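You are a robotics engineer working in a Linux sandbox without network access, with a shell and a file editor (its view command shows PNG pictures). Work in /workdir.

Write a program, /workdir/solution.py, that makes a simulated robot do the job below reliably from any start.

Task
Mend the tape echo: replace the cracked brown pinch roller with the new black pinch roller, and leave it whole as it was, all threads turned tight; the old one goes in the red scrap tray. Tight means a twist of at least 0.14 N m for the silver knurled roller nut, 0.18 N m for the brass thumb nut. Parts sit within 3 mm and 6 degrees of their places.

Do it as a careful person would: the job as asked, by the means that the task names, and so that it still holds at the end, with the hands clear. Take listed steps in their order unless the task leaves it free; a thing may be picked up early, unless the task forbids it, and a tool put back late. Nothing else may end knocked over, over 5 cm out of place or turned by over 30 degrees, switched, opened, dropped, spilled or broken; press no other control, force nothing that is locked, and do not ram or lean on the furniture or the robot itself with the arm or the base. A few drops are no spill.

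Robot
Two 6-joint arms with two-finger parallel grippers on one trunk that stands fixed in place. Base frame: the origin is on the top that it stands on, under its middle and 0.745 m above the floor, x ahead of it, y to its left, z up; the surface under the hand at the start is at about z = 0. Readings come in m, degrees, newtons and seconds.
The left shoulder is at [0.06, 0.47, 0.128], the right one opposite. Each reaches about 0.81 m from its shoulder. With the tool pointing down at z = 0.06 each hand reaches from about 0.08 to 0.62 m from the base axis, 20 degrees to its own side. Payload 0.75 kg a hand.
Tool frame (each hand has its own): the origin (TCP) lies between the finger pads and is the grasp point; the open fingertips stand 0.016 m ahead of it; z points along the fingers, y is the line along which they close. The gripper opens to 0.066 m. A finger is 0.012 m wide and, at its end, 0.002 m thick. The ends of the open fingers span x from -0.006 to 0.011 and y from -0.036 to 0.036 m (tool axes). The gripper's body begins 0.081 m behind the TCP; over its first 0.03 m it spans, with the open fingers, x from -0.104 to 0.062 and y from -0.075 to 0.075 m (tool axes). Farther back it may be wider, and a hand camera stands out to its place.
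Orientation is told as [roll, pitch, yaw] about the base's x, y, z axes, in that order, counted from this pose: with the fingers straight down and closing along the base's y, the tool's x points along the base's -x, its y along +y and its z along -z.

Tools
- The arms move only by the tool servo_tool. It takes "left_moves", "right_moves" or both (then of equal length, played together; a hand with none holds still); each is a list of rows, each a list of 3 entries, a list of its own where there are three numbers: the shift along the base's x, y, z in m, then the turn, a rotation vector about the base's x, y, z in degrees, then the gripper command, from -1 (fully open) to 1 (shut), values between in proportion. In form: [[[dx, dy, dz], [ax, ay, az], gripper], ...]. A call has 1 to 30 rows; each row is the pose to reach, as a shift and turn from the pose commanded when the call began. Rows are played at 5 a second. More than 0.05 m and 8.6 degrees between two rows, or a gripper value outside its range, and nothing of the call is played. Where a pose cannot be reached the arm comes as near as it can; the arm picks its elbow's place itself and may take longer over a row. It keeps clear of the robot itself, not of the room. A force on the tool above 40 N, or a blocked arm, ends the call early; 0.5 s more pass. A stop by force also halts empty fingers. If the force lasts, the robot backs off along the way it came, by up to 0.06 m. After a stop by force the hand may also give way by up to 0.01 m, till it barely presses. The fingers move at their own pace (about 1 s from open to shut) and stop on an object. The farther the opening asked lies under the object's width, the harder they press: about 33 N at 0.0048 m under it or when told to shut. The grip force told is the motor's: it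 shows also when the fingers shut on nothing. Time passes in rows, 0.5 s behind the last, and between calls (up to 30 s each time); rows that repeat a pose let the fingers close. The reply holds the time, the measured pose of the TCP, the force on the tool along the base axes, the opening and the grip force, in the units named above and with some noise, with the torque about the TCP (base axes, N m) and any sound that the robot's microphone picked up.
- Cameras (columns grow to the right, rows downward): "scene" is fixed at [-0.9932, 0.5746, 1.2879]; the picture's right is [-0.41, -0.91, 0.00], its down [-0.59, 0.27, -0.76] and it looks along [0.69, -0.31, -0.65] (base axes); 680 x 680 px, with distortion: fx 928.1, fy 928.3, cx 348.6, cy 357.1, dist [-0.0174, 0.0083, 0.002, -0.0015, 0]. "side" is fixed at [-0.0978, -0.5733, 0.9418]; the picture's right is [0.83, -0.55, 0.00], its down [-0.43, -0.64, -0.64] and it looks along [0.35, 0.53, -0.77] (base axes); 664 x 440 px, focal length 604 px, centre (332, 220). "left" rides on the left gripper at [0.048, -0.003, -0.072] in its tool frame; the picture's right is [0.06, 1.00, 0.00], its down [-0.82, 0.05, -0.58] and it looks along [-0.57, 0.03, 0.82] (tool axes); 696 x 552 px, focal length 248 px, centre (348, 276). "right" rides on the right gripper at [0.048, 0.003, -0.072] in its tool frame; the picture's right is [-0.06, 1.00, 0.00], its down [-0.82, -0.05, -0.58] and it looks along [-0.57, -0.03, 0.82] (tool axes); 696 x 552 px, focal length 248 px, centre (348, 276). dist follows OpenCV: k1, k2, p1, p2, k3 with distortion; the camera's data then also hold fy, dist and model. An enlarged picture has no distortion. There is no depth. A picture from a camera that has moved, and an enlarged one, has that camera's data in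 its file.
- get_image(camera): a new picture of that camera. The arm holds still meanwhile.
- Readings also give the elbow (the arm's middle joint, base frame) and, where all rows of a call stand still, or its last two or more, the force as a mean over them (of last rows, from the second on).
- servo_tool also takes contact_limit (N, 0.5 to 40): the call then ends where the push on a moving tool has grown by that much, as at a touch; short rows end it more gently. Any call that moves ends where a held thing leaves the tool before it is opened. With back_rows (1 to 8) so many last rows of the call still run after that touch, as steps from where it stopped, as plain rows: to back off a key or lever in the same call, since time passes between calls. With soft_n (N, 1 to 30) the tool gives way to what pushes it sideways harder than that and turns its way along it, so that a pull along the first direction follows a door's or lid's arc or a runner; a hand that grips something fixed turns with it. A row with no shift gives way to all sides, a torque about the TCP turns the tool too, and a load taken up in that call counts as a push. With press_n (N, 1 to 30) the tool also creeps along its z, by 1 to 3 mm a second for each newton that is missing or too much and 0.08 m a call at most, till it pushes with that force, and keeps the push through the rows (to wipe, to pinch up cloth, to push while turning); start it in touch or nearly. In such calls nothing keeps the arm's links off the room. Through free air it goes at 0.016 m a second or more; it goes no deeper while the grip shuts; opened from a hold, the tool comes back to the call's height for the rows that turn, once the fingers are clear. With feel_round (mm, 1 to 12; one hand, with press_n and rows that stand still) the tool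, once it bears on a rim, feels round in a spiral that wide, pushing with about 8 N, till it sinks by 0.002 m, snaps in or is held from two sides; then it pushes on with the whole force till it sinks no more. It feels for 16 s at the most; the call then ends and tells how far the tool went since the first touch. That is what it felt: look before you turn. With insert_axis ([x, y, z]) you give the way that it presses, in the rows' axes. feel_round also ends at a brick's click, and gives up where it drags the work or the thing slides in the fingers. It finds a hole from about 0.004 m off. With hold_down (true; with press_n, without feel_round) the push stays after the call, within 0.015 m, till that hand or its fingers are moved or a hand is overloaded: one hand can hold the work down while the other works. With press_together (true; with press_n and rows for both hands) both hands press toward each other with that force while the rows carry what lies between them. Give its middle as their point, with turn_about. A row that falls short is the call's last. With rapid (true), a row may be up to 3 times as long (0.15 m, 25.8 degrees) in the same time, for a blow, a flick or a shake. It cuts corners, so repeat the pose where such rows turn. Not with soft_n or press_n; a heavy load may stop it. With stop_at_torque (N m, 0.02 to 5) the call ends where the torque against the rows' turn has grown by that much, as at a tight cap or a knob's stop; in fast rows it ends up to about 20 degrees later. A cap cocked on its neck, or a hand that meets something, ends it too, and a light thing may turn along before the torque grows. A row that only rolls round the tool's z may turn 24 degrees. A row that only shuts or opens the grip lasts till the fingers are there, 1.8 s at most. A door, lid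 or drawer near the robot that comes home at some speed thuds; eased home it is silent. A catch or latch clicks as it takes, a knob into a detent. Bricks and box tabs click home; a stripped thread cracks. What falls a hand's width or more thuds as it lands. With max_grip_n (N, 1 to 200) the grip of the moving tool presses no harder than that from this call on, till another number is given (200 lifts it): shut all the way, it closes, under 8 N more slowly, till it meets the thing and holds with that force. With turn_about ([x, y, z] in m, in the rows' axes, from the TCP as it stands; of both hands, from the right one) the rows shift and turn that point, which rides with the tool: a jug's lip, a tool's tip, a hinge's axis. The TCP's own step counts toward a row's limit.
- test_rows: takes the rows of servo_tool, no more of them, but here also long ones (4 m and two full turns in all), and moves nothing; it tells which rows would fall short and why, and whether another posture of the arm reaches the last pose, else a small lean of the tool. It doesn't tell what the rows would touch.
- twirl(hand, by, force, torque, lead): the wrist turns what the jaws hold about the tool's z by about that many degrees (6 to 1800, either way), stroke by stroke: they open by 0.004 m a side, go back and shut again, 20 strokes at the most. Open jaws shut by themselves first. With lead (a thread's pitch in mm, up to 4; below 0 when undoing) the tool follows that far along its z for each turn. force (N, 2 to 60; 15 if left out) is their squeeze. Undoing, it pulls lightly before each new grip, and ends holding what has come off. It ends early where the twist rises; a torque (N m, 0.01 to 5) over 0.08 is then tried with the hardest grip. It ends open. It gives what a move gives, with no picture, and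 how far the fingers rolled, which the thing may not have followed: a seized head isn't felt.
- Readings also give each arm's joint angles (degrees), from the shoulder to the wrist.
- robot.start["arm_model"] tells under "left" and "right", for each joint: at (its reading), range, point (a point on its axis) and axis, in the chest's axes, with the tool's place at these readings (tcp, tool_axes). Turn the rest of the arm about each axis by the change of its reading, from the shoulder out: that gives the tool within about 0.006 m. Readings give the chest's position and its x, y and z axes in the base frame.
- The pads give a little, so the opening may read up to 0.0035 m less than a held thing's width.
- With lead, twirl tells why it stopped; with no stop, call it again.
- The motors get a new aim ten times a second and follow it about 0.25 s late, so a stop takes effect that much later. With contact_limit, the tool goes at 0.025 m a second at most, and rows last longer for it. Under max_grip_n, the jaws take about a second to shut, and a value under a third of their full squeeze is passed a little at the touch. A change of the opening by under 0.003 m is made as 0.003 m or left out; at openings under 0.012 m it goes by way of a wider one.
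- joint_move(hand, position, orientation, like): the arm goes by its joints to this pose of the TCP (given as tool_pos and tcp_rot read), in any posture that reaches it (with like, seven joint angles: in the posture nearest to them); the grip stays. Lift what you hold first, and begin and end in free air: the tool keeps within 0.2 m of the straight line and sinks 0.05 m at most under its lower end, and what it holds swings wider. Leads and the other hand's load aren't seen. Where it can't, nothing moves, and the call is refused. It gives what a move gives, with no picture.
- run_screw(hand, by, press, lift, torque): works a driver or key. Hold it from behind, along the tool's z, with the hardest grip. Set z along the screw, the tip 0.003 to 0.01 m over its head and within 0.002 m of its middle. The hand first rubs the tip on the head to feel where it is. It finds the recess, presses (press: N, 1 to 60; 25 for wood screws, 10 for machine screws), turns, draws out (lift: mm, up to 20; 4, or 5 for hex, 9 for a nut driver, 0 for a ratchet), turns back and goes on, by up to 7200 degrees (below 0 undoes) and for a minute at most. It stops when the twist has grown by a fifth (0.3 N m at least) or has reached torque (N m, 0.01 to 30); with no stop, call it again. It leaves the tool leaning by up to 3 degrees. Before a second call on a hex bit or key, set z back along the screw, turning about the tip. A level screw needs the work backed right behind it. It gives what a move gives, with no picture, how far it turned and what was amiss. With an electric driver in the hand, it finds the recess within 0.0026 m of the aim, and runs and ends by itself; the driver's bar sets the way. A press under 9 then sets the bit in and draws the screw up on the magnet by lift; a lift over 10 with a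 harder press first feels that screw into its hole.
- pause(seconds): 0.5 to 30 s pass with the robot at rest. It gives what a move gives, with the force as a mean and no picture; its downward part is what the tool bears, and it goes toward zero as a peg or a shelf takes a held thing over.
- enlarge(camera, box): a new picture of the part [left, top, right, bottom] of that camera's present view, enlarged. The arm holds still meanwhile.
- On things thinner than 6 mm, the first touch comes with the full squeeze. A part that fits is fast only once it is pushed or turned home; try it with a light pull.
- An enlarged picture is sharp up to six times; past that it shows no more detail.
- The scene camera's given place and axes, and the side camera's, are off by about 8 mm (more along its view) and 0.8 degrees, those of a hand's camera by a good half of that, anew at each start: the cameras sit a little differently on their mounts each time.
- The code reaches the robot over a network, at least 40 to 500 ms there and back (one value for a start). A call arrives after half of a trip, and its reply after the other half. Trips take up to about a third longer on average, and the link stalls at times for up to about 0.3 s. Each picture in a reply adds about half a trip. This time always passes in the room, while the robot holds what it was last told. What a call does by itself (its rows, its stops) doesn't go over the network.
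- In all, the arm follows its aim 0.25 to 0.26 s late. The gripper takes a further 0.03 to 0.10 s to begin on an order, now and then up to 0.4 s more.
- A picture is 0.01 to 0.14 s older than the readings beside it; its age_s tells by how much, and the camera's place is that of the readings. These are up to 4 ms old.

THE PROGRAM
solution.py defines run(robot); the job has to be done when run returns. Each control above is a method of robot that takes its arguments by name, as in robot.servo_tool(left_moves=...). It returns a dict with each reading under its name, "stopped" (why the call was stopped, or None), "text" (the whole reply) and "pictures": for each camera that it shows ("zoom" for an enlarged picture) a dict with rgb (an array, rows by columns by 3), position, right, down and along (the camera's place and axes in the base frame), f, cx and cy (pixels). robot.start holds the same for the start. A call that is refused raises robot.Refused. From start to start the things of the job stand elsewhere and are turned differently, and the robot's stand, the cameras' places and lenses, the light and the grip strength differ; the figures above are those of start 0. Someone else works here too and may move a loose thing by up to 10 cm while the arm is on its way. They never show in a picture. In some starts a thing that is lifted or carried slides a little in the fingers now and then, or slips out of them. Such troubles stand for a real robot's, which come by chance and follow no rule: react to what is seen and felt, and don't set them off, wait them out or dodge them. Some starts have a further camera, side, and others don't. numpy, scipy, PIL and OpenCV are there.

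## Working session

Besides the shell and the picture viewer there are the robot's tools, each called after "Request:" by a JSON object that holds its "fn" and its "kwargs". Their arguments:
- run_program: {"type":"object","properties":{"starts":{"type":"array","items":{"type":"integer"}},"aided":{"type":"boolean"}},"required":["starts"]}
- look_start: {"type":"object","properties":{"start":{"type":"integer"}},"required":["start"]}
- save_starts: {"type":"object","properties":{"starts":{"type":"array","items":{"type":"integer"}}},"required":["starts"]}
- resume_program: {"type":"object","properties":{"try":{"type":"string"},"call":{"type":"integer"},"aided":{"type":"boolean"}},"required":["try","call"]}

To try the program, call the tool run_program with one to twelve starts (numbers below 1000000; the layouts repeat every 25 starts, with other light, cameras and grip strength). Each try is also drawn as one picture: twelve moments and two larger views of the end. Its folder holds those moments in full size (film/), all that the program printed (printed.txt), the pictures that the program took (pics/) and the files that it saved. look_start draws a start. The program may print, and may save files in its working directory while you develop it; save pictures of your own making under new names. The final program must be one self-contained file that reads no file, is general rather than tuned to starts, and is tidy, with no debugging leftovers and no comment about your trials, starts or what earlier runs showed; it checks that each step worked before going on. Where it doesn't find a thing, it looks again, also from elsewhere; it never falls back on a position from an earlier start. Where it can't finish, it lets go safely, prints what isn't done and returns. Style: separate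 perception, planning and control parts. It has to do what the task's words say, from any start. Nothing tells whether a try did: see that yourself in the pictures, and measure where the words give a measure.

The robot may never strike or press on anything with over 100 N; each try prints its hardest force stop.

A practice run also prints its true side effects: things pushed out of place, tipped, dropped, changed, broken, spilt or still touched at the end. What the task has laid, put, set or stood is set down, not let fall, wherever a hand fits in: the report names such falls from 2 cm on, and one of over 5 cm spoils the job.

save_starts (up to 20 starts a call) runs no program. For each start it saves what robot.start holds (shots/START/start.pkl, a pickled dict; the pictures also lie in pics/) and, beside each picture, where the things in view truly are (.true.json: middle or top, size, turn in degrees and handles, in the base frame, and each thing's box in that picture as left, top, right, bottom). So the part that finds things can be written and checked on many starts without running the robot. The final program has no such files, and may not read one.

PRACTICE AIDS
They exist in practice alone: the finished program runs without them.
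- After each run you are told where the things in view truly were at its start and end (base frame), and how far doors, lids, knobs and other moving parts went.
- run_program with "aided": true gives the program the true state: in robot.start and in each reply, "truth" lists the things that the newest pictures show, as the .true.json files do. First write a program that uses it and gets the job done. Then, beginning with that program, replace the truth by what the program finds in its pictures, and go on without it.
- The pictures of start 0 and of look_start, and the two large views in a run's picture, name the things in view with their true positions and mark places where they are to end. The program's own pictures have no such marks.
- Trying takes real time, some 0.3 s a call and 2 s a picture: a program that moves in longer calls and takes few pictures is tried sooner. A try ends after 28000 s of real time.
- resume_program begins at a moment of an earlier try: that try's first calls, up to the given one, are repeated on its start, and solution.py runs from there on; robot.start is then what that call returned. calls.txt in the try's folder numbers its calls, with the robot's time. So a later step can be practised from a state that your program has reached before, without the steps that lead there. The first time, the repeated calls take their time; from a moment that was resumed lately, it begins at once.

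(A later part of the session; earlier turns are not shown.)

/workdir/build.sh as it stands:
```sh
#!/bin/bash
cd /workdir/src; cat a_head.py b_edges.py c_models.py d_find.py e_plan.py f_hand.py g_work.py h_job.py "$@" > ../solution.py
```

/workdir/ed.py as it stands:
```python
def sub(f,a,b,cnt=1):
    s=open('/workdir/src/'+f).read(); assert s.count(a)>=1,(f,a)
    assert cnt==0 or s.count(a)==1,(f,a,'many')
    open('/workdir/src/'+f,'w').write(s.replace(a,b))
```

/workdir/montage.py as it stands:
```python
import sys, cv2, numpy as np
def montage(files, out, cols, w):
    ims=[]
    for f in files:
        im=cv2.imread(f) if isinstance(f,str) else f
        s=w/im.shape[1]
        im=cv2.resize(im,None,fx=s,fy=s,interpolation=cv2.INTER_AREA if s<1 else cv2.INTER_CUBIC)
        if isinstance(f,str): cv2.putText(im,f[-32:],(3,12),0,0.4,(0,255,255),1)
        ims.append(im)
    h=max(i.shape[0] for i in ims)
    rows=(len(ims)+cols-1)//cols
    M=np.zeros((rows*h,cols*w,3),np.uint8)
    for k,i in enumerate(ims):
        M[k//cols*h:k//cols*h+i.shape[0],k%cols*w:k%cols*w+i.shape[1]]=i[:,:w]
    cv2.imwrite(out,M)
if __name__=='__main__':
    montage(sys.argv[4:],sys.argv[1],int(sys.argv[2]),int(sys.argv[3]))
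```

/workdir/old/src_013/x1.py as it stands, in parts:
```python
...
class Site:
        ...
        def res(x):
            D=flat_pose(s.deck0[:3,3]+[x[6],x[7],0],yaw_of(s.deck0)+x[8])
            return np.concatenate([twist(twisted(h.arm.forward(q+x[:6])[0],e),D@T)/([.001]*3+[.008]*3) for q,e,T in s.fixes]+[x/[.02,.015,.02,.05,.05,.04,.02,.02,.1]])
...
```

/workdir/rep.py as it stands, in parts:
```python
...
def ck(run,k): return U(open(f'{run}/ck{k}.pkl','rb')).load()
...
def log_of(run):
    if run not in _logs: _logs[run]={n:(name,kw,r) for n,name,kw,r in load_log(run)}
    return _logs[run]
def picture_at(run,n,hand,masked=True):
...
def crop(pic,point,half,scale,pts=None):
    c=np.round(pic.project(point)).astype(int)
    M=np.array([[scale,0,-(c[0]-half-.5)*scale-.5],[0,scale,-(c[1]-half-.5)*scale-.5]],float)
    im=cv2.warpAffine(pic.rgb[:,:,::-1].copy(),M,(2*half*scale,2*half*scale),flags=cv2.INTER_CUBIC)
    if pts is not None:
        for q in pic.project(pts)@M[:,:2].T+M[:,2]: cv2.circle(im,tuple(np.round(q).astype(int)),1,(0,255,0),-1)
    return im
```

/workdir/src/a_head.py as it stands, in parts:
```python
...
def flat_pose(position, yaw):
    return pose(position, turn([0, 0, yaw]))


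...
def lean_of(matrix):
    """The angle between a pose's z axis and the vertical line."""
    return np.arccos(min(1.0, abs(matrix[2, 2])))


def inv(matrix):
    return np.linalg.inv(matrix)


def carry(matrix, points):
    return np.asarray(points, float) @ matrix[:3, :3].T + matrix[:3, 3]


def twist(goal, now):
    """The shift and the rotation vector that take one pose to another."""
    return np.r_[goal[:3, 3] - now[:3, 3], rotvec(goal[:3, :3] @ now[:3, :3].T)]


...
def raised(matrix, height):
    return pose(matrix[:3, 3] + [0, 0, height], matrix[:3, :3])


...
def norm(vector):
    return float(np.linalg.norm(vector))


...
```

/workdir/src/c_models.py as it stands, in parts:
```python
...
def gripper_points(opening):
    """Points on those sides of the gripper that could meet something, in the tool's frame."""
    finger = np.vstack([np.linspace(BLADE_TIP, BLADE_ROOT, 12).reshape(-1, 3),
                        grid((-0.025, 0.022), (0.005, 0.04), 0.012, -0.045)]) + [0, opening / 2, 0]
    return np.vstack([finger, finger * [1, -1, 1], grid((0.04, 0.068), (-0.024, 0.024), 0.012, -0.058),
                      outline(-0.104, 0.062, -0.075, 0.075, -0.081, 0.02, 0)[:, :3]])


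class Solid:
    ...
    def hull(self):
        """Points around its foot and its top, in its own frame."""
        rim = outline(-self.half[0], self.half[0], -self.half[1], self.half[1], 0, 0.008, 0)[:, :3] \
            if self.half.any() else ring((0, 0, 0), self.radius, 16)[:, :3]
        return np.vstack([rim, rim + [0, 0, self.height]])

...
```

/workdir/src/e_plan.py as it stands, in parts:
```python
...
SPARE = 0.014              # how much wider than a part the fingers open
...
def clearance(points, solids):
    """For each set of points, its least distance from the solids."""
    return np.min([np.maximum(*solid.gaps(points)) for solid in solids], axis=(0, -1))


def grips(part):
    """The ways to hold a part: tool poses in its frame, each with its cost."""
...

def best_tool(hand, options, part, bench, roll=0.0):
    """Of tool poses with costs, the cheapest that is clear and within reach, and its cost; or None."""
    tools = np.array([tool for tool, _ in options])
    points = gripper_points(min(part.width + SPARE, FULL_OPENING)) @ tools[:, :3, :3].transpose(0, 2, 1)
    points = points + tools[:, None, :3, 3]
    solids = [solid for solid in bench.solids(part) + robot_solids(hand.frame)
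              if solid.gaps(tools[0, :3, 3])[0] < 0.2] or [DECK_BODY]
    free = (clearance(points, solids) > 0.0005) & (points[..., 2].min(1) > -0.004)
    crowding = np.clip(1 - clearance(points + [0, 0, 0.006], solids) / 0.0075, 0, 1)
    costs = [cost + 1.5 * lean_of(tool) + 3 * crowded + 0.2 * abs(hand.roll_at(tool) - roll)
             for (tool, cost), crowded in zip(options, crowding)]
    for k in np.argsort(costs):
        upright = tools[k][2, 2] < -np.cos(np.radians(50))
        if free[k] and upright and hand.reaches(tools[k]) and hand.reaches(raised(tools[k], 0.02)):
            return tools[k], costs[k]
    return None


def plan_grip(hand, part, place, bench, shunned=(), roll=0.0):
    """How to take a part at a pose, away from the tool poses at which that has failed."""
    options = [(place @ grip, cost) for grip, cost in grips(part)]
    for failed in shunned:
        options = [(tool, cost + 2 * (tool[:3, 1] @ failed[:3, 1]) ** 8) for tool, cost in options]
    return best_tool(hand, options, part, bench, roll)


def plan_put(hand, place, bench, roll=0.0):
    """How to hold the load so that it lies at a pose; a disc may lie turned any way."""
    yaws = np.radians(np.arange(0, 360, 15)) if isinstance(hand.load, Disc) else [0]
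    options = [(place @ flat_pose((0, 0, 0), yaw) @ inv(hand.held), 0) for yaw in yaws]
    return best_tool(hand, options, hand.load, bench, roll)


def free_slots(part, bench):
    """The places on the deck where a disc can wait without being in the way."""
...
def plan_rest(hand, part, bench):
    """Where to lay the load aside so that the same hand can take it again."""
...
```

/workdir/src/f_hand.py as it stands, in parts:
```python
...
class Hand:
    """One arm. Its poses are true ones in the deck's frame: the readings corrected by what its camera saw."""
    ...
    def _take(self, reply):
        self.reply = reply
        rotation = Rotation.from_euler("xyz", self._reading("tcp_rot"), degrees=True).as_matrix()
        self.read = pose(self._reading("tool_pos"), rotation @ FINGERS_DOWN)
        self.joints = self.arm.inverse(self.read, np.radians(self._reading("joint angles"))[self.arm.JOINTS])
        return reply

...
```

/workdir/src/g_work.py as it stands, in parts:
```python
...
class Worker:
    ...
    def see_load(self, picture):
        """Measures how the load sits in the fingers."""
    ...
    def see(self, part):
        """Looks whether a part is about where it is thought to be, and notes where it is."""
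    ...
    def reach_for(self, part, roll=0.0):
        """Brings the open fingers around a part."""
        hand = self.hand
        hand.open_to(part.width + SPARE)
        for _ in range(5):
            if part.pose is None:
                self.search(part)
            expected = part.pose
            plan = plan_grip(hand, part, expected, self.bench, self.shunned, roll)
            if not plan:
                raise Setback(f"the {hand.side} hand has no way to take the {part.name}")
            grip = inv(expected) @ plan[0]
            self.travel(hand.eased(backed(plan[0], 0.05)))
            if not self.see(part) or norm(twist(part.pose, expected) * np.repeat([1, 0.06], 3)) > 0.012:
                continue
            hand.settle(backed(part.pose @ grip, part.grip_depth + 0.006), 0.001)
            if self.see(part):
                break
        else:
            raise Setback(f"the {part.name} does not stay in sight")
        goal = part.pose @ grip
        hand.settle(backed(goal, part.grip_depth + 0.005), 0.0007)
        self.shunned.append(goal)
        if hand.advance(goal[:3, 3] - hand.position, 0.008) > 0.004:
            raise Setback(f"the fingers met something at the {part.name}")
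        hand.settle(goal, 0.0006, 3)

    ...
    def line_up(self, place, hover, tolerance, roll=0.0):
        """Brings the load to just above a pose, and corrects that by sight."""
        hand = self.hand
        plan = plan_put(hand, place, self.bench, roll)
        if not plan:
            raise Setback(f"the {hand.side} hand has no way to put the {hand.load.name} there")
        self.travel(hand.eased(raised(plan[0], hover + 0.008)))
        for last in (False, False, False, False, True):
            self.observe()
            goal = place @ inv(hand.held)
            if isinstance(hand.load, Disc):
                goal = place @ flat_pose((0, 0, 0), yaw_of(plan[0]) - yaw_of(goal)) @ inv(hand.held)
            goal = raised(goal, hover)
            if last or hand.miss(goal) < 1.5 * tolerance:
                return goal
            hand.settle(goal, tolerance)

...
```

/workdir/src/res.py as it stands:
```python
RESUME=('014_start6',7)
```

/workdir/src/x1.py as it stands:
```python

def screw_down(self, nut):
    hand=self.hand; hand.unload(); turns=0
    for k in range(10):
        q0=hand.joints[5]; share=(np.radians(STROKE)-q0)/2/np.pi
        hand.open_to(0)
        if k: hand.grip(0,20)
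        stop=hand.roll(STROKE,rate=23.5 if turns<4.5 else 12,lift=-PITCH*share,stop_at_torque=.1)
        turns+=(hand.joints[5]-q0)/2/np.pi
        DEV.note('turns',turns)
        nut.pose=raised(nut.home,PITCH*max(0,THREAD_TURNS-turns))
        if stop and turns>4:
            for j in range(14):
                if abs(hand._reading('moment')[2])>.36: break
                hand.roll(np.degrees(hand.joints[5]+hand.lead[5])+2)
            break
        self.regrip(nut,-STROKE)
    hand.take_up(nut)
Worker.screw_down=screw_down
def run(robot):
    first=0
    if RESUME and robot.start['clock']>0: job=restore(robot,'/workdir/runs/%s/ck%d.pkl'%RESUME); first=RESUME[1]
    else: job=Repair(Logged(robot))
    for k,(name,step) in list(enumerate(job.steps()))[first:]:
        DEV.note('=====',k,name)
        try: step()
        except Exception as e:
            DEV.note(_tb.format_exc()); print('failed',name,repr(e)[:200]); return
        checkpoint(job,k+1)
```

```bash
cd /workdir
python3 montage.py m.png 2 696 runs/015_start6/pics/435_right.png runs/015_start6/pics/438_right.png; ls runs/015_start6/film; python3 - <<'EOF'
import json,glob
for s in range(20):
    t=json.load(open(glob.glob(f'/workdir/shots/{s}/pics/000_scene.true.json')[0])) if glob.glob(f'/workdir/shots/{s}/pics/000_scene.true.json') else None
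    T={}
    for f in glob.glob(f'/workdir/shots/{s}/**/*.true.json',recursive=True):
        d=json.load(open(f)); d=d if isinstance(d,list) else d.get('things',d)
        for x in d: T[x['name']]=x
    r=T.get('new black pinch roller'); b=T.get('spare part board')
    print(s, {k:v for k,v in (r or {}).items() if k not in('name','box')}, b and (b['middle'],b['size'],b.get('turn')))
EOF
```

```text
00_0s.png
01_30s.png
02_69s.png
03_98s.png
04_127s.png
05_187s.png
06_241s.png
07_334s.png
08_416s.png
09_512s.png
10_708s.png
11_779s.pngTraceback (most recent call last):
  File "<stdin>", line 9, in <module>
KeyError: 'middle'
```

View /workdir/m.png

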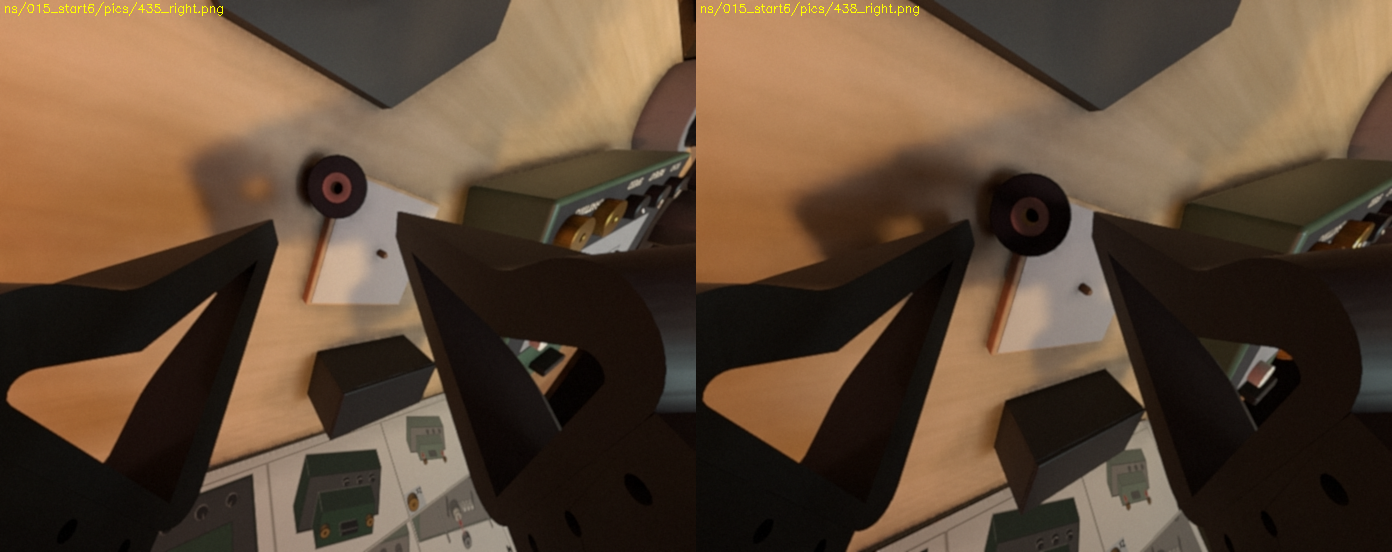

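```bash
cd /workdir && python3 - <<'EOF'
from ed import sub
sub('e_plan.py','''def best_tool(hand, options, part, bench, roll=0.0):
    """Of tool poses with costs, the cheapest that is clear and within reach, and its cost; or None."""
''','''def best_tool(hand, options, part, place, bench, roll=0.0):
    """Of tool poses with costs at a part's place, the cheapest that is clear and within reach, with its cost."""
''')
sub('e_plan.py','''    free = (clearance(points, solids) > 0.0005) & (points[..., 2].min(1) > -0.004)
''','''    floor = carry(place, part.hull())[:, 2].min()
    free = (clearance(points, solids) > 0.0005) & (points[..., 2].min(1) > floor + 0.0005)
''')
sub('e_plan.py','return best_tool(hand, options, part, bench, roll)','return best_tool(hand, options, part, place, bench, roll)')
sub('e_plan.py','return best_tool(hand, options, hand.load, bench, roll)','return best_tool(hand, options, hand.load, place, bench, roll)')
sub('g_work.py','''            if not self.see(part) or norm(twist(part.pose, expected) * np.repeat([1, 0.06], 3)) > 0.012:
                continue
''','''            if not self.see(part) or norm(twist(part.pose, expected) * np.repeat([1, 0.06], 3)) > 0.012:
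                continue
            if not best_tool(hand, [(part.pose @ grip, 0)], part, part.pose, self.bench):
                continue
''')
EOF
echo "RESUME=('015_start6',8)" > src/res.py; ./build.sh dev.py res.py x1.py
```

```text
(no output)
```

Request:
{"fn": "resume_program", "kwargs": {"try": "015_start6", "call": 383}}

```text
start 6: the program ran to its end; ended at 792 s after 18 calls; force stops 0; side effects: echo roller is still touched; picture: runs/016_start6/film.png
truly, at the start (base frame, m): tape echo deck middle [0.205, -0.172, 0.069], turned -67.0 degrees; new black pinch roller middle [0.21, -0.451, 0.015], turned 107.0 degrees; green deck lid middle [0.227, -0.163, 0.109], turned -67.0 degrees; brass thumb nut middle [0.197, -0.093, 0.13], turned -67.0 degrees; brass thumb nut middle [0.257, -0.233, 0.131], turned -67.0 degrees; echo scrap top [0.245, 0.169, 0.004], turned -101.0 degrees; yellow tour t-shirt middle [0.356, 0.486, 0.031], its own corners (two of the hem, then the upper outer ends) [[0.368, 0.454, 0.009], [0.375, 0.48, 0.001], [0.443, 0.544, 0.001], [0.257, 0.459, 0.002]], the middle of its top edge [0.34, 0.53, 0.002], 21% lying open; tape echo leaflet middle [0.539, -0.385, 0.133], turned -93.0 degrees; spare part board middle [0.244, -0.403, 0.009], turned -92.0 degrees; red scrap tray middle [0.245, 0.169, 0.015], turned -101.0 degrees
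truly, at the end (base frame, m): tape echo deck middle [0.205, -0.172, 0.069], turned -67.0 degrees; new black pinch roller middle [0.211, -0.452, 0.036], turned 105.0 degrees; white spacer collar middle [0.293, -0.214, 0.075], turned -84.0 degrees; green deck lid middle [0.357, -0.072, 0.039], turned -67.0 degrees; silver knurled roller nut middle [0.253, -0.121, 0.076], turned 165.0 degrees; black head cover middle [0.357, -0.373, 0.023], turned -87.0 degrees; brass thumb nut middle [0.174, -0.249, 0.076], turned 176.0 degrees; brass thumb nut middle [0.195, -0.294, 0.076], turned -162.0 degrees; cracked brown pinch roller middle [0.247, 0.171, 0.011], turned -99.0 degrees; echo scrap top [0.245, 0.168, 0.004], turned -101.0 degrees; spare part board middle [0.244, -0.403, 0.009], turned -92.0 degrees; yellow tour t-shirt middle [0.356, 0.486, 0.031], its own corners (two of the hem, then the upper outer ends) [[0.368, 0.454, 0.009], [0.375, 0.48, 0.001], [0.443, 0.544, 0.001], [0.257, 0.459, 0.002]], the middle of its top edge [0.34, 0.53, 0.002], 21% lying open; tape echo leaflet middle [0.539, -0.385, 0.133], turned -93.0 degrees; red scrap tray middle [0.245, 0.168, 0.015], turned -101.0 degrees
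failed fit the new roller Setback('there is no room to lay the new roller aside')
```

```bash
cd /workdir && cut -c1-170 runs/016_start6/trace.txt | head -40; python3 montage.py m.png 3 520 $(ls runs/016_start6/pics/*.png | tail -3)
```

```text
383 764s  ===== 8 fit the new roller
383 764s  >reach_for new roller
384 768s   travel 1 (-103.0 -253.7 80.6 y45 l20.0) miss 0.9
385 768s   fit_in new roller [-3.6 -4.6 -12.0 3.6 -3.6 0.0] m91 s0.88 d0.6
385 768s   _note new roller (-126.0 -251.6 3.5 y1 l37.4)
386 770s   travel 1 (-107.2 -255.1 69.3 y45 l16.7) miss 1.0
387 770s   fit_in new roller [0.9 0.7 0.4 0.8 0.8 0.0] m96 s0.93 d0.4
387 770s   _note new roller (-125.4 -251.2 4.4 y1 l37.8)
388 773s   settle 1 [-0.0 -0.6 0.4 0.0 0.1 0.0]
389 773s   fit_in new roller [0.9 0.2 1.4 0.6 -0.6 0.0] m92 s0.92 d0.3
389 773s   _note new roller (-124.7 -251.9 6.0 y1 l38.6)
394 781s   settle 5 [-1.3 -0.3 -0.2 0.5 -0.3 0.4]
397 787s   advance 3 of 17.6 left -0.1 r (-119.6 -253.9 23.6 y45 l17.0) F[-1, 0, -1] Mz-0.04 w44.4 g0
398 788s  grip r (-119.2 -253.6 23.7 y45 l17.0) F[0, 0, 0] Mz-0.04 w29.7 g22
400 792s  travel 2 (-119.2 -253.6 43.7 y45 l17.0) miss 0.9
401 792s  fit_in new roller [-0.1 -0.3 0.7 -1.5 -0.7 -0.0] m66 s0.82 d0.2
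401 792s  see_load held (0.3 0.1 18.4 y36 l45.0)
401 792s  Traceback (most recent call last):
  File "solution.py", line 1629, in run
    try: step()
         ~~~~^^
  File "solution.py", line 1517, in fit
    self.set_aside(part)
    ~~~~~~~~~~~~~~^^^^^^
  File "solution.py", line 1494, in set_aside
    raise Setback(f"there is no room to lay the {part.name} aside")
<run_path>.Setback: there is no room to lay the new roller aside
```

View /workdir/m.png

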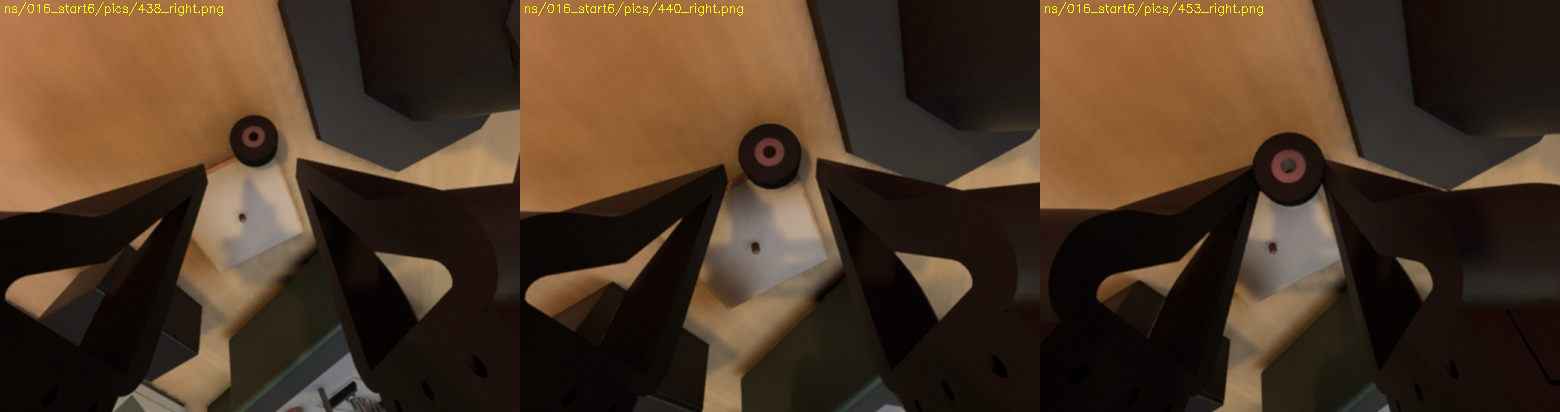

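```bash
cd /workdir && python3 - <<'EOF'
from ed import sub
sub('e_plan.py','''    floor = carry(place, part.hull())[:, 2].min()
    free = (clearance(points, solids) > 0.0005) & (points[..., 2].min(1) > floor + 0.0005)
''','''    beside = np.linalg.norm(points - tools[:, None, :3, 3], axis=2) < 0.05
    floor = np.where(beside, carry(place, part.hull())[:, 2].min() + 0.0005, 0.012)
    free = (clearance(points, solids) > 0.0005) & (points[..., 2] > floor).all(1)
''')
EOF
cat > t33.py <<'EOF'
from rep import *
_,job=ck('runs/015_start6',8)
hand=job.right.hand; b=job.bench; part=b.new_roller
part.pose=None; hand.load=part
G=grips(part)
for k in range(0,len(G),24):
    hand.held=inv(G[k][0])
    print('pitch',np.degrees(lean_of(G[k][0])).round(), G[k][0][:3,3].round(4), [(np.round(p[:2,3]*1000).tolist(), (lambda r: r and round(r[1],1))(plan_put(hand,p,b)), (lambda r: r and round(r[1],1))(plan_grip(hand,part,p,b))) for p in free_slots(part,b)])
    print('   rest',plan_rest(hand,part,b) is not None)
EOF
python3 t33.py
```

```text
pitch 0.0 [0.    0.    0.018] [([-43.0, 28.0], np.float64(0.1), np.float64(0.1)), ([-43.0, -75.0], np.float64(0.1), np.float64(0.1)), ([-43.0, 75.0], np.float64(0.1), np.float64(0.1)), ([40.0, 75.0], np.float64(0.3), np.float64(0.3)), ([-30.0, 113.0], np.float64(0.2), np.float64(0.2)), ([30.0, 113.0], np.float64(0.0), np.float64(0.0)), ([30.0, -113.0], np.float64(0.2), np.float64(0.2))]
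   rest True
pitch 15.0 [0.007  0.     0.0176] [([-43.0, 28.0], np.float64(0.5), np.float64(0.1)), ([-43.0, -75.0], np.float64(0.4), np.float64(0.1)), ([-43.0, 75.0], np.float64(0.5), np.float64(0.1)), ([40.0, 75.0], np.float64(0.4), np.float64(0.3)), ([-30.0, 113.0], np.float64(0.4), np.float64(0.2)), ([30.0, 113.0], np.float64(0.4), np.float64(0.0)), ([30.0, -113.0], np.float64(0.7), np.float64(0.2))]
   rest True
pitch 15.0 [0.0007 0.     0.0198] [([-43.0, 28.0], np.float64(0.5), np.float64(0.1)), ([-43.0, -75.0], np.float64(0.4), np.float64(0.1)), ([-43.0, 75.0], np.float64(0.5), np.float64(0.1)), ([40.0, 75.0], np.float64(0.5), np.float64(0.3)), ([-30.0, 113.0], np.float64(0.6), np.float64(0.2)), ([30.0, 113.0], np.float64(0.5), np.float64(0.0)), ([30.0, -113.0], np.float64(0.6), np.float64(0.2))]
   rest True
pitch 30.0 [0.0099 0.     0.0162] [([-43.0, 28.0], np.float64(1.3), np.float64(0.1)), ([-43.0, -75.0], np.float64(0.8), np.float64(0.1)), ([-43.0, 75.0], np.float64(1.0), np.float64(0.1)), ([40.0, 75.0], np.float64(0.8), np.float64(0.3)), ([-30.0, 113.0], np.float64(0.8), np.float64(0.2)), ([30.0, 113.0], np.float64(0.8), np.float64(0.0)), ([30.0, -113.0], np.float64(1.0), np.float64(0.2))]
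   rest True
pitch 30.0 [-0.0031  0.      0.0204] [([-43.0, 28.0], np.float64(0.9), np.float64(0.1)), ([-43.0, -75.0], np.float64(0.8), np.float64(0.1)), ([-43.0, 75.0], np.float64(1.0), np.float64(0.1)), ([40.0, 75.0], np.float64(1.0), np.float64(0.3)), ([-30.0, 113.0], np.float64(0.9), np.float64(0.2)), ([30.0, 113.0], np.float64(0.8), np.float64(0.0)), ([30.0, -113.0], np.float64(0.9), np.float64(0.2))]
   rest True
pitch 45.0 [0.0125 0.     0.0138] [([-43.0, 28.0], np.float64(3.6), np.float64(0.1)), ([-43.0, -75.0], np.float64(2.1), np.float64(0.1)), ([-43.0, 75.0], np.float64(2.0), np.float64(0.1)), ([40.0, 75.0], np.float64(1.3), np.float64(0.3)), ([-30.0, 113.0], np.float64(1.3), np.float64(0.2)), ([30.0, 113.0], np.float64(1.3), np.float64(0.0)), ([30.0, -113.0], np.float64(1.3), np.float64(0.2))]
   rest True
pitch 45.0 [-0.0071  0.      0.0197] [([-43.0, 28.0], np.float64(2.2), np.float64(0.1)), ([-43.0, -75.0], np.float64(1.3), np.float64(0.1)), ([-43.0, 75.0], np.float64(1.6), np.float64(0.1)), ([40.0, 75.0], np.float64(1.7), np.float64(0.3)), ([-30.0, 113.0], np.float64(1.3), np.float64(0.2)), ([30.0, 113.0], np.float64(1.4), np.float64(0.0)), ([30.0, -113.0], np.float64(1.3), np.float64(0.2))]
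   rest True
```

```bash
cd /workdir && ./build.sh dev.py res.py x1.py
```

```text
(no output)
```

Request:
{"fn": "resume_program", "kwargs": {"try": "015_start6", "call": 383}}

```text
start 6: the program ran to its end; ended at 795 s after 20 calls; force stops 0; side effects: echo roller is still touched; picture: runs/017_start6/film.png
truly, at the start (base frame, m): tape echo deck middle [0.205, -0.172, 0.069], turned -67.0 degrees; new black pinch roller middle [0.21, -0.451, 0.015], turned 107.0 degrees; green deck lid middle [0.227, -0.163, 0.109], turned -67.0 degrees; brass thumb nut middle [0.197, -0.093, 0.13], turned -67.0 degrees; brass thumb nut middle [0.257, -0.233, 0.131], turned -67.0 degrees; echo scrap top [0.245, 0.169, 0.004], turned -101.0 degrees; yellow tour t-shirt middle [0.356, 0.486, 0.031], its own corners (two of the hem, then the upper outer ends) [[0.368, 0.454, 0.009], [0.375, 0.48, 0.001], [0.443, 0.544, 0.001], [0.257, 0.459, 0.002]], the middle of its top edge [0.34, 0.53, 0.002], 21% lying open; tape echo leaflet middle [0.539, -0.385, 0.133], turned -93.0 degrees; spare part board middle [0.244, -0.403, 0.009], turned -92.0 degrees; red scrap tray middle [0.245, 0.169, 0.015], turned -101.0 degrees
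truly, at the end (base frame, m): tape echo deck middle [0.205, -0.172, 0.069], turned -67.0 degrees; new black pinch roller middle [0.212, -0.451, 0.036], turned 105.0 degrees; white spacer collar middle [0.293, -0.214, 0.075], turned -84.0 degrees; green deck lid middle [0.357, -0.072, 0.039], turned -67.0 degrees; silver knurled roller nut middle [0.253, -0.121, 0.076], turned 165.0 degrees; black head cover middle [0.357, -0.373, 0.023], turned -87.0 degrees; brass thumb nut middle [0.174, -0.249, 0.076], turned 176.0 degrees; brass thumb nut middle [0.195, -0.294, 0.076], turned -162.0 degrees; cracked brown pinch roller middle [0.247, 0.171, 0.011], turned -99.0 degrees; echo scrap top [0.245, 0.168, 0.004], turned -101.0 degrees; spare part board middle [0.244, -0.403, 0.009], turned -92.0 degrees; yellow tour t-shirt middle [0.356, 0.486, 0.031], its own corners (two of the hem, then the upper outer ends) [[0.368, 0.454, 0.009], [0.375, 0.48, 0.001], [0.443, 0.544, 0.001], [0.257, 0.459, 0.002]], the middle of its top edge [0.34, 0.53, 0.002], 21% lying open; tape echo leaflet middle [0.539, -0.385, 0.133], turned -93.0 degrees; red scrap tray middle [0.245, 0.168, 0.015], turned -101.0 degrees
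failed fit the new roller Setback('there is no room to lay the new roller aside')
```

```bash
cd /workdir && cut -c1-170 runs/017_start6/trace.txt | sed -n '10,22p'; cat > t34.py <<'EOF'
from rep import *
_,job=ck('runs/015_start6',8)
hand=job.right.hand; b=job.bench; part=b.new_roller
L=log_of('runs/017_start6'); n=max(L); hand._take(L[n-1][2])
hand.load=part; G=grips(part); hand.held=inv(G[5*24][0]); part.pose=None
pic=picture_at('runs/017_start6',n,hand); job.right.see_load(pic)
print(hand.held, np.degrees(lean_of(hand.held)))
for p in free_slots(part,b): print(p[:2,3],plan_put(hand,p,b) is not None, plan_grip(hand,part,p,b) is not None)
t=inv(hand.held); P=carry(t,gripper_points(part.width+SPARE)); near=np.linalg.norm(P-t[:3,3],axis=1)<.05; print(P[near,2].min(),P[~near,2].min())
EOF
python3 t34.py
```

```text
390 774s   fit_in new roller [0.8 0.1 1.6 1.1 -0.5 -0.0] m90 s0.90 d0.3
390 774s   _note new roller (-125.0 -252.0 6.1 y1 l38.7)
393 780s   settle 3 [-0.3 -0.6 -1.1 0.4 0.0 -0.3]
396 785s   advance 3 of 18.1 left 1.2 r (-119.0 -254.1 24.9 y46 l16.3) F[-1, 1, 1] Mz0.03 w44.4 g0
399 790s   settle 3 [-0.7 0.8 -0.3 0.2 0.2 0.2]
400 791s  grip r (-119.6 -254.4 24.4 y46 l16.4) F[-1, 1, 0] Mz0.01 w29.7 g22
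402 794s  travel 2 (-119.6 -254.4 44.4 y46 l16.4) miss 1.0
403 794s  fit_in new roller [1.2 0.6 1.9 -2.0 0.4 0.0] m62 s0.86 d0.5
403 794s  see_load held (-0.1 0.2 17.3 y37 l43.3)
403 794s  Traceback (most recent call last):
  File "solution.py", line 1630, in run
    try: step()
         ~~~~^^
[[-0.7285 -0.0087  0.685  -0.0001]
 [-0.0002  0.9999  0.0125  0.0002]
 [-0.6851  0.0089 -0.7284  0.0173]
 [ 0.      0.      0.      1.    ]] 43.24518685695237
[-0.043  0.028] False True
[-0.043 -0.075] False True
[-0.043  0.075] False True
[0.04  0.075] False True
[-0.03   0.113] False True
[0.03  0.113] False True
[ 0.03  -0.113] False True
0.00023448980330661486 -0.0004976382919994731
```

```bash
cd /workdir && python3 - <<'EOF'
from ed import sub
sub('e_plan.py','''    """How to hold the load so that it lies at a pose; a disc may lie turned any way."""''','''    """How to hold the load so that it is just above a pose; a disc may lie turned any way."""''')
sub('e_plan.py','options = [(place @ flat_pose((0, 0, 0), yaw) @ inv(hand.held), 0) for yaw in yaws]','options = [(place @ flat_pose((0, 0, 0.003), yaw) @ inv(hand.held), 0) for yaw in yaws]')
sub('g_work.py','raised(plan[0], hover + 0.008)','raised(plan[0], hover + 0.005)')
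EOF
python3 t34.py | tail -8; ./build.sh dev.py res.py x1.py
```

```text
[-0.043  0.028] True True
[-0.043 -0.075] True True
[-0.043  0.075] True True
[0.04  0.075] True True
[-0.03   0.113] True True
[0.03  0.113] True True
[ 0.03  -0.113] True True
0.00023448980330661486 -0.0004976382919994731
```

Request:
{"fn": "resume_program", "kwargs": {"try": "015_start6", "call": 383}}

```text
start 6: the program ran to its end; ended at 927 s after 103 calls; force stops 0; side effects: none; picture: runs/018_start6/film.png
truly, at the start (base frame, m): tape echo deck middle [0.205, -0.172, 0.069], turned -67.0 degrees; new black pinch roller middle [0.21, -0.451, 0.015], turned 107.0 degrees; green deck lid middle [0.227, -0.163, 0.109], turned -67.0 degrees; brass thumb nut middle [0.197, -0.093, 0.13], turned -67.0 degrees; brass thumb nut middle [0.257, -0.233, 0.131], turned -67.0 degrees; echo scrap top [0.245, 0.169, 0.004], turned -101.0 degrees; yellow tour t-shirt middle [0.356, 0.486, 0.031], its own corners (two of the hem, then the upper outer ends) [[0.368, 0.454, 0.009], [0.375, 0.48, 0.001], [0.443, 0.544, 0.001], [0.257, 0.459, 0.002]], the middle of its top edge [0.34, 0.53, 0.002], 21% lying open; tape echo leaflet middle [0.539, -0.385, 0.133], turned -93.0 degrees; spare part board middle [0.244, -0.403, 0.009], turned -92.0 degrees; red scrap tray middle [0.245, 0.169, 0.015], turned -101.0 degrees
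truly, at the end (base frame, m): tape echo deck middle [0.205, -0.172, 0.069], turned -67.0 degrees; new black pinch roller middle [0.236, -0.185, 0.081], turned 72.0 degrees; white spacer collar middle [0.293, -0.214, 0.075], turned -84.0 degrees; green deck lid middle [0.357, -0.072, 0.039], turned -67.0 degrees; silver knurled roller nut middle [0.253, -0.121, 0.076], turned 165.0 degrees; black head cover middle [0.357, -0.373, 0.023], turned -87.0 degrees; brass thumb nut middle [0.174, -0.249, 0.076], turned 176.0 degrees; brass thumb nut middle [0.195, -0.294, 0.076], turned -162.0 degrees; cracked brown pinch roller middle [0.247, 0.171, 0.011], turned -99.0 degrees; echo scrap top [0.245, 0.168, 0.004], turned -101.0 degrees; spare part board middle [0.244, -0.403, 0.009], turned -92.0 degrees; yellow tour t-shirt middle [0.356, 0.486, 0.031], its own corners (two of the hem, then the upper outer ends) [[0.368, 0.454, 0.009], [0.375, 0.48, 0.001], [0.443, 0.544, 0.001], [0.257, 0.459, 0.002]], the middle of its top edge [0.34, 0.53, 0.002], 21% lying open; tape echo leaflet middle [0.539, -0.385, 0.133], turned -93.0 degrees; red scrap tray middle [0.245, 0.168, 0.015], turned -101.0 degrees
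failed fit the new roller Setback('the new roller is not in its place')
```

```bash
cd /workdir && cut -c1-170 runs/018_start6/trace.txt | sed -n '16,140p' | grep -v "^  "; 
```

```text
401 793s  travel 2 (-119.9 -253.9 44.3 y45 l16.9) miss 0.7
402 793s  fit_in new roller [-0.0 -0.0 0.8 -1.0 -0.3 -0.0] m63 s0.81 d0.3
402 793s  see_load held (-0.2 0.1 18.5 y35 l44.9)
402 793s  >put (-43.0 -75.0 70.0 y-0 l0.0)
404 801s   travel 2 (-30.6 -78.7 103.3 y-15 l44.9) miss 2.1
405 801s   fit_in new roller [0.1 0.2 0.6 0.6 0.7 -0.0] m69 s0.87 d0.3
405 801s   see_load held (0.1 0.4 17.9 y35 l44.8)
405 801s   fit_in deck [1.0 2.8 1.0 0.1 -0.2 0.1] m179 s0.96 d0.1
407 805s   settle 2 [-0.4 -0.6 -1.2 0.2 -0.3 0.0]
408 805s   fit_in new roller [0.4 0.6 1.0 -2.0 0.6 -0.0] m62 s0.83 d0.3
408 805s   see_load held (0.6 0.3 17.1 y36 l43.0)
408 805s   fit_in deck [-0.1 -0.3 0.2 -0.0 0.0 0.0] m173 s0.94 d0.1
414 816s   advance 6 of 14.3 left 2.3 r (-29.5 -77.9 83.4 y-16 l45.1) F[4, 1, 10] Mz-0.03 w29.7 g22
415 817s   grip r (-30.2 -80.3 83.4 y-15 l45.2) F[2, -3, 7] Mz0.11 w43.4 g0
417 819s   fit_in deck [-0.6 0.2 -0.0 0.0 -0.0 0.0] m247 s0.90 d0.2
417 819s   fit_in new roller [0.4 -1.0 -2.4 3.3 -2.6 0.0] m85 s0.82 d0.6
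417 819s   _note new roller (-41.7 -75.1 70.0 y-60 l0.0)
417 819s  >reach_for new roller
419 826s   travel 2 (-41.7 -75.1 138.0 y15 l0.0) miss 1.5
420 826s   fit_in deck [0.2 -0.8 -1.6 0.0 0.0 -0.1] m240 s1.00 d0.2
420 826s   fit_in new roller [0.5 0.7 -1.6 -0.1 0.5 0.0] m92 s0.94 d0.5
420 826s   _note new roller (-40.8 -75.2 70.0 y-60 l0.0)
422 830s   settle 2 [-0.2 -0.2 0.1 -0.0 0.3 0.2]
423 830s   fit_in deck [0.2 0.2 0.3 -0.1 0.0 -0.0] m165 s0.89 d0.2
423 830s   fit_in new roller [0.1 0.2 -1.9 -0.5 0.7 -0.0] m83 s0.84 d0.3
423 830s   _note new roller (-40.6 -75.2 70.0 y-60 l0.0)
426 836s   advance 3 of 17.7 left -0.0 r (-41.8 -76.0 88.0 y15 l0.5) F[-1, 0, -1] Mz0.02 w43.7 g0
428 839s   settle 2 [0.2 0.4 0.6 0.1 -0.2 -0.0]
429 841s  grip r (-40.6 -75.4 87.5 y15 l0.2) F[0, 0, -1] Mz-0.02 w30.4 g22
429 841s  >slip_on (0.0 -24.2 74.0 y-0 l0.0)
431 848s   travel 2 (0.2 -24.2 135.5 y90 l0.2) miss 1.1
432 848s   fit_in new roller [-0.2 -0.3 -0.7 0.5 -0.3 -0.0] m54 s0.66 d0.3
432 848s   see_load held (0.3 0.4 18.2 y-0 l0.0)
432 848s   fit_in deck [0.4 -0.6 -0.5 0.1 0.2 0.0] m242 s0.95 d0.2
435 853s   settle 3 [0.0 0.2 -0.6 0.1 -0.1 0.1]
436 853s   fit_in new roller [0.6 -0.1 -1.3 0.2 0.7 -0.0] m69 s0.84 d0.3
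436 853s   see_load held (-0.4 0.3 19.5 y-0 l0.0)
436 853s   fit_in deck [-0.4 0.1 0.2 0.0 -0.0 0.0] m236 s0.95 d0.1
441 862s   settle 5 [0.1 0.1 0.3 0.1 -0.4 -0.1]
442 862s   fit_in new roller [0.1 -0.0 -0.1 0.2 0.7 -0.0] m70 s0.85 d0.3
442 862s   see_load held (-0.4 0.3 19.6 y-0 l0.0)
442 862s   fit_in deck [0.3 -0.1 0.0 0.0 0.0 -0.0] m241 s0.95 d0.1
447 870s   settle 5 [0.2 0.6 0.0 -0.1 -0.6 -0.5]
448 870s   fit_in new roller [-0.0 -0.0 -0.0 0.3 0.6 -0.0] m67 s0.82 d0.3
448 870s   see_load held (-0.4 0.2 19.6 y-0 l0.0)
448 870s   fit_in deck [-0.2 0.0 -0.0 0.0 0.0 0.0] m248 s0.96 d0.1
452 877s   settle 4 [0.1 0.2 0.7 -0.1 -0.3 -0.2]
453 877s   fit_in new roller [0.0 0.0 0.0 0.2 0.7 -0.0] m68 s0.83 d0.3
453 877s   see_load held (-0.4 0.3 19.6 y-0 l0.0)
453 877s   fit_in deck [0.1 0.0 0.2 0.0 -0.0 0.0] m241 s0.95 d0.1
456 883s   advance 3 of 6.3 left 2.1 r (2.1 -23.9 124.7 y90 l0.5) F[2, 0, 8] Mz0.00 w30.4 g22
458 888s   travel 2 (-0.1 -24.7 137.6 y45 l0.0) miss 1.2
459 888s   fit_in new roller [0.4 -0.1 0.1 0.4 3.2 -0.0] m65 s0.78 d0.3
459 888s   see_load held (-0.9 0.2 19.5 y-0 l0.0)
459 888s   fit_in deck [-0.5 0.1 -0.4 -0.1 -0.1 -0.1] m220 s0.98 d0.2
464 896s   settle 5 [-0.8 -0.8 -0.4 -0.4 0.6 1.2]
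465 896s   fit_in new roller [-0.1 -0.0 0.0 0.4 3.0 0.0] m64 s0.77 d0.3
465 896s   see_load held (-0.8 0.2 19.5 y-0 l0.0)
465 896s   fit_in deck [0.1 -0.2 0.3 0.1 -0.0 -0.0] m215 s0.98 d0.2
467 900s   settle 2 [0.1 0.2 -0.4 0.3 -0.1 0.3]
468 900s   fit_in new roller [0.1 -0.0 0.0 0.6 3.4 0.0] m61 s0.73 d0.3
468 900s   see_load held (-0.9 0.2 19.5 y-0 l0.0)
468 900s   fit_in deck [0.1 0.1 0.1 -0.0 -0.0 0.0] m219 s0.98 d0.2
471 905s   settle 3 [-0.1 0.1 -0.1 0.1 -0.3 0.4]
472 905s   fit_in new roller [-0.0 0.1 -0.1 -0.2 3.0 0.0] m63 s0.76 d0.3
472 905s   see_load held (-0.8 0.3 19.5 y-0 l0.0)
472 905s   fit_in deck [0.0 0.1 -0.1 -0.0 0.0 0.0] m216 s0.97 d0.2
476 912s   settle 4 [-0.2 -0.2 -0.5 0.1 -0.3 0.4]
477 912s   fit_in new roller [0.1 -0.1 0.1 0.3 3.5 -0.0] m60 s0.72 d0.3
477 912s   see_load held (-0.9 0.2 19.5 y-0 l0.0)
477 912s   fit_in deck [-0.0 -0.0 0.0 0.0 -0.0 -0.0] m216 s0.98 d0.2
479 916s   advance 2 of 7.7 left -0.8 r (0.2 -24.9 121.7 y44 l0.6) F[-2, -2, -2] Mz0.01 w30.1 g22
483 924s   advance 4 of 28.2 left 0.4 r (0.3 -24.4 93.9 y44 l0.6) F[0, 0, -1] Mz-0.01 w30.1 g21
484 925s  grip r (0.3 -24.4 94.1 y44 l0.5) F[0, -1, -1] Mz-0.02 w44.1 g0
486 927s  fit_in deck [-0.2 0.2 -0.3 -0.1 0.1 0.0] m287 s0.94 d0.2
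486 927s  fit_in new roller [-1.3 -0.1 -0.8 1.4 2.1 0.0] m67 s0.70 d0.6
486 927s  _note new roller (-0.1 -24.7 70.0 y44 l0.0)
486 927s  Traceback (most recent call last):
<run_path>.Setback: the new roller is not in its place
```

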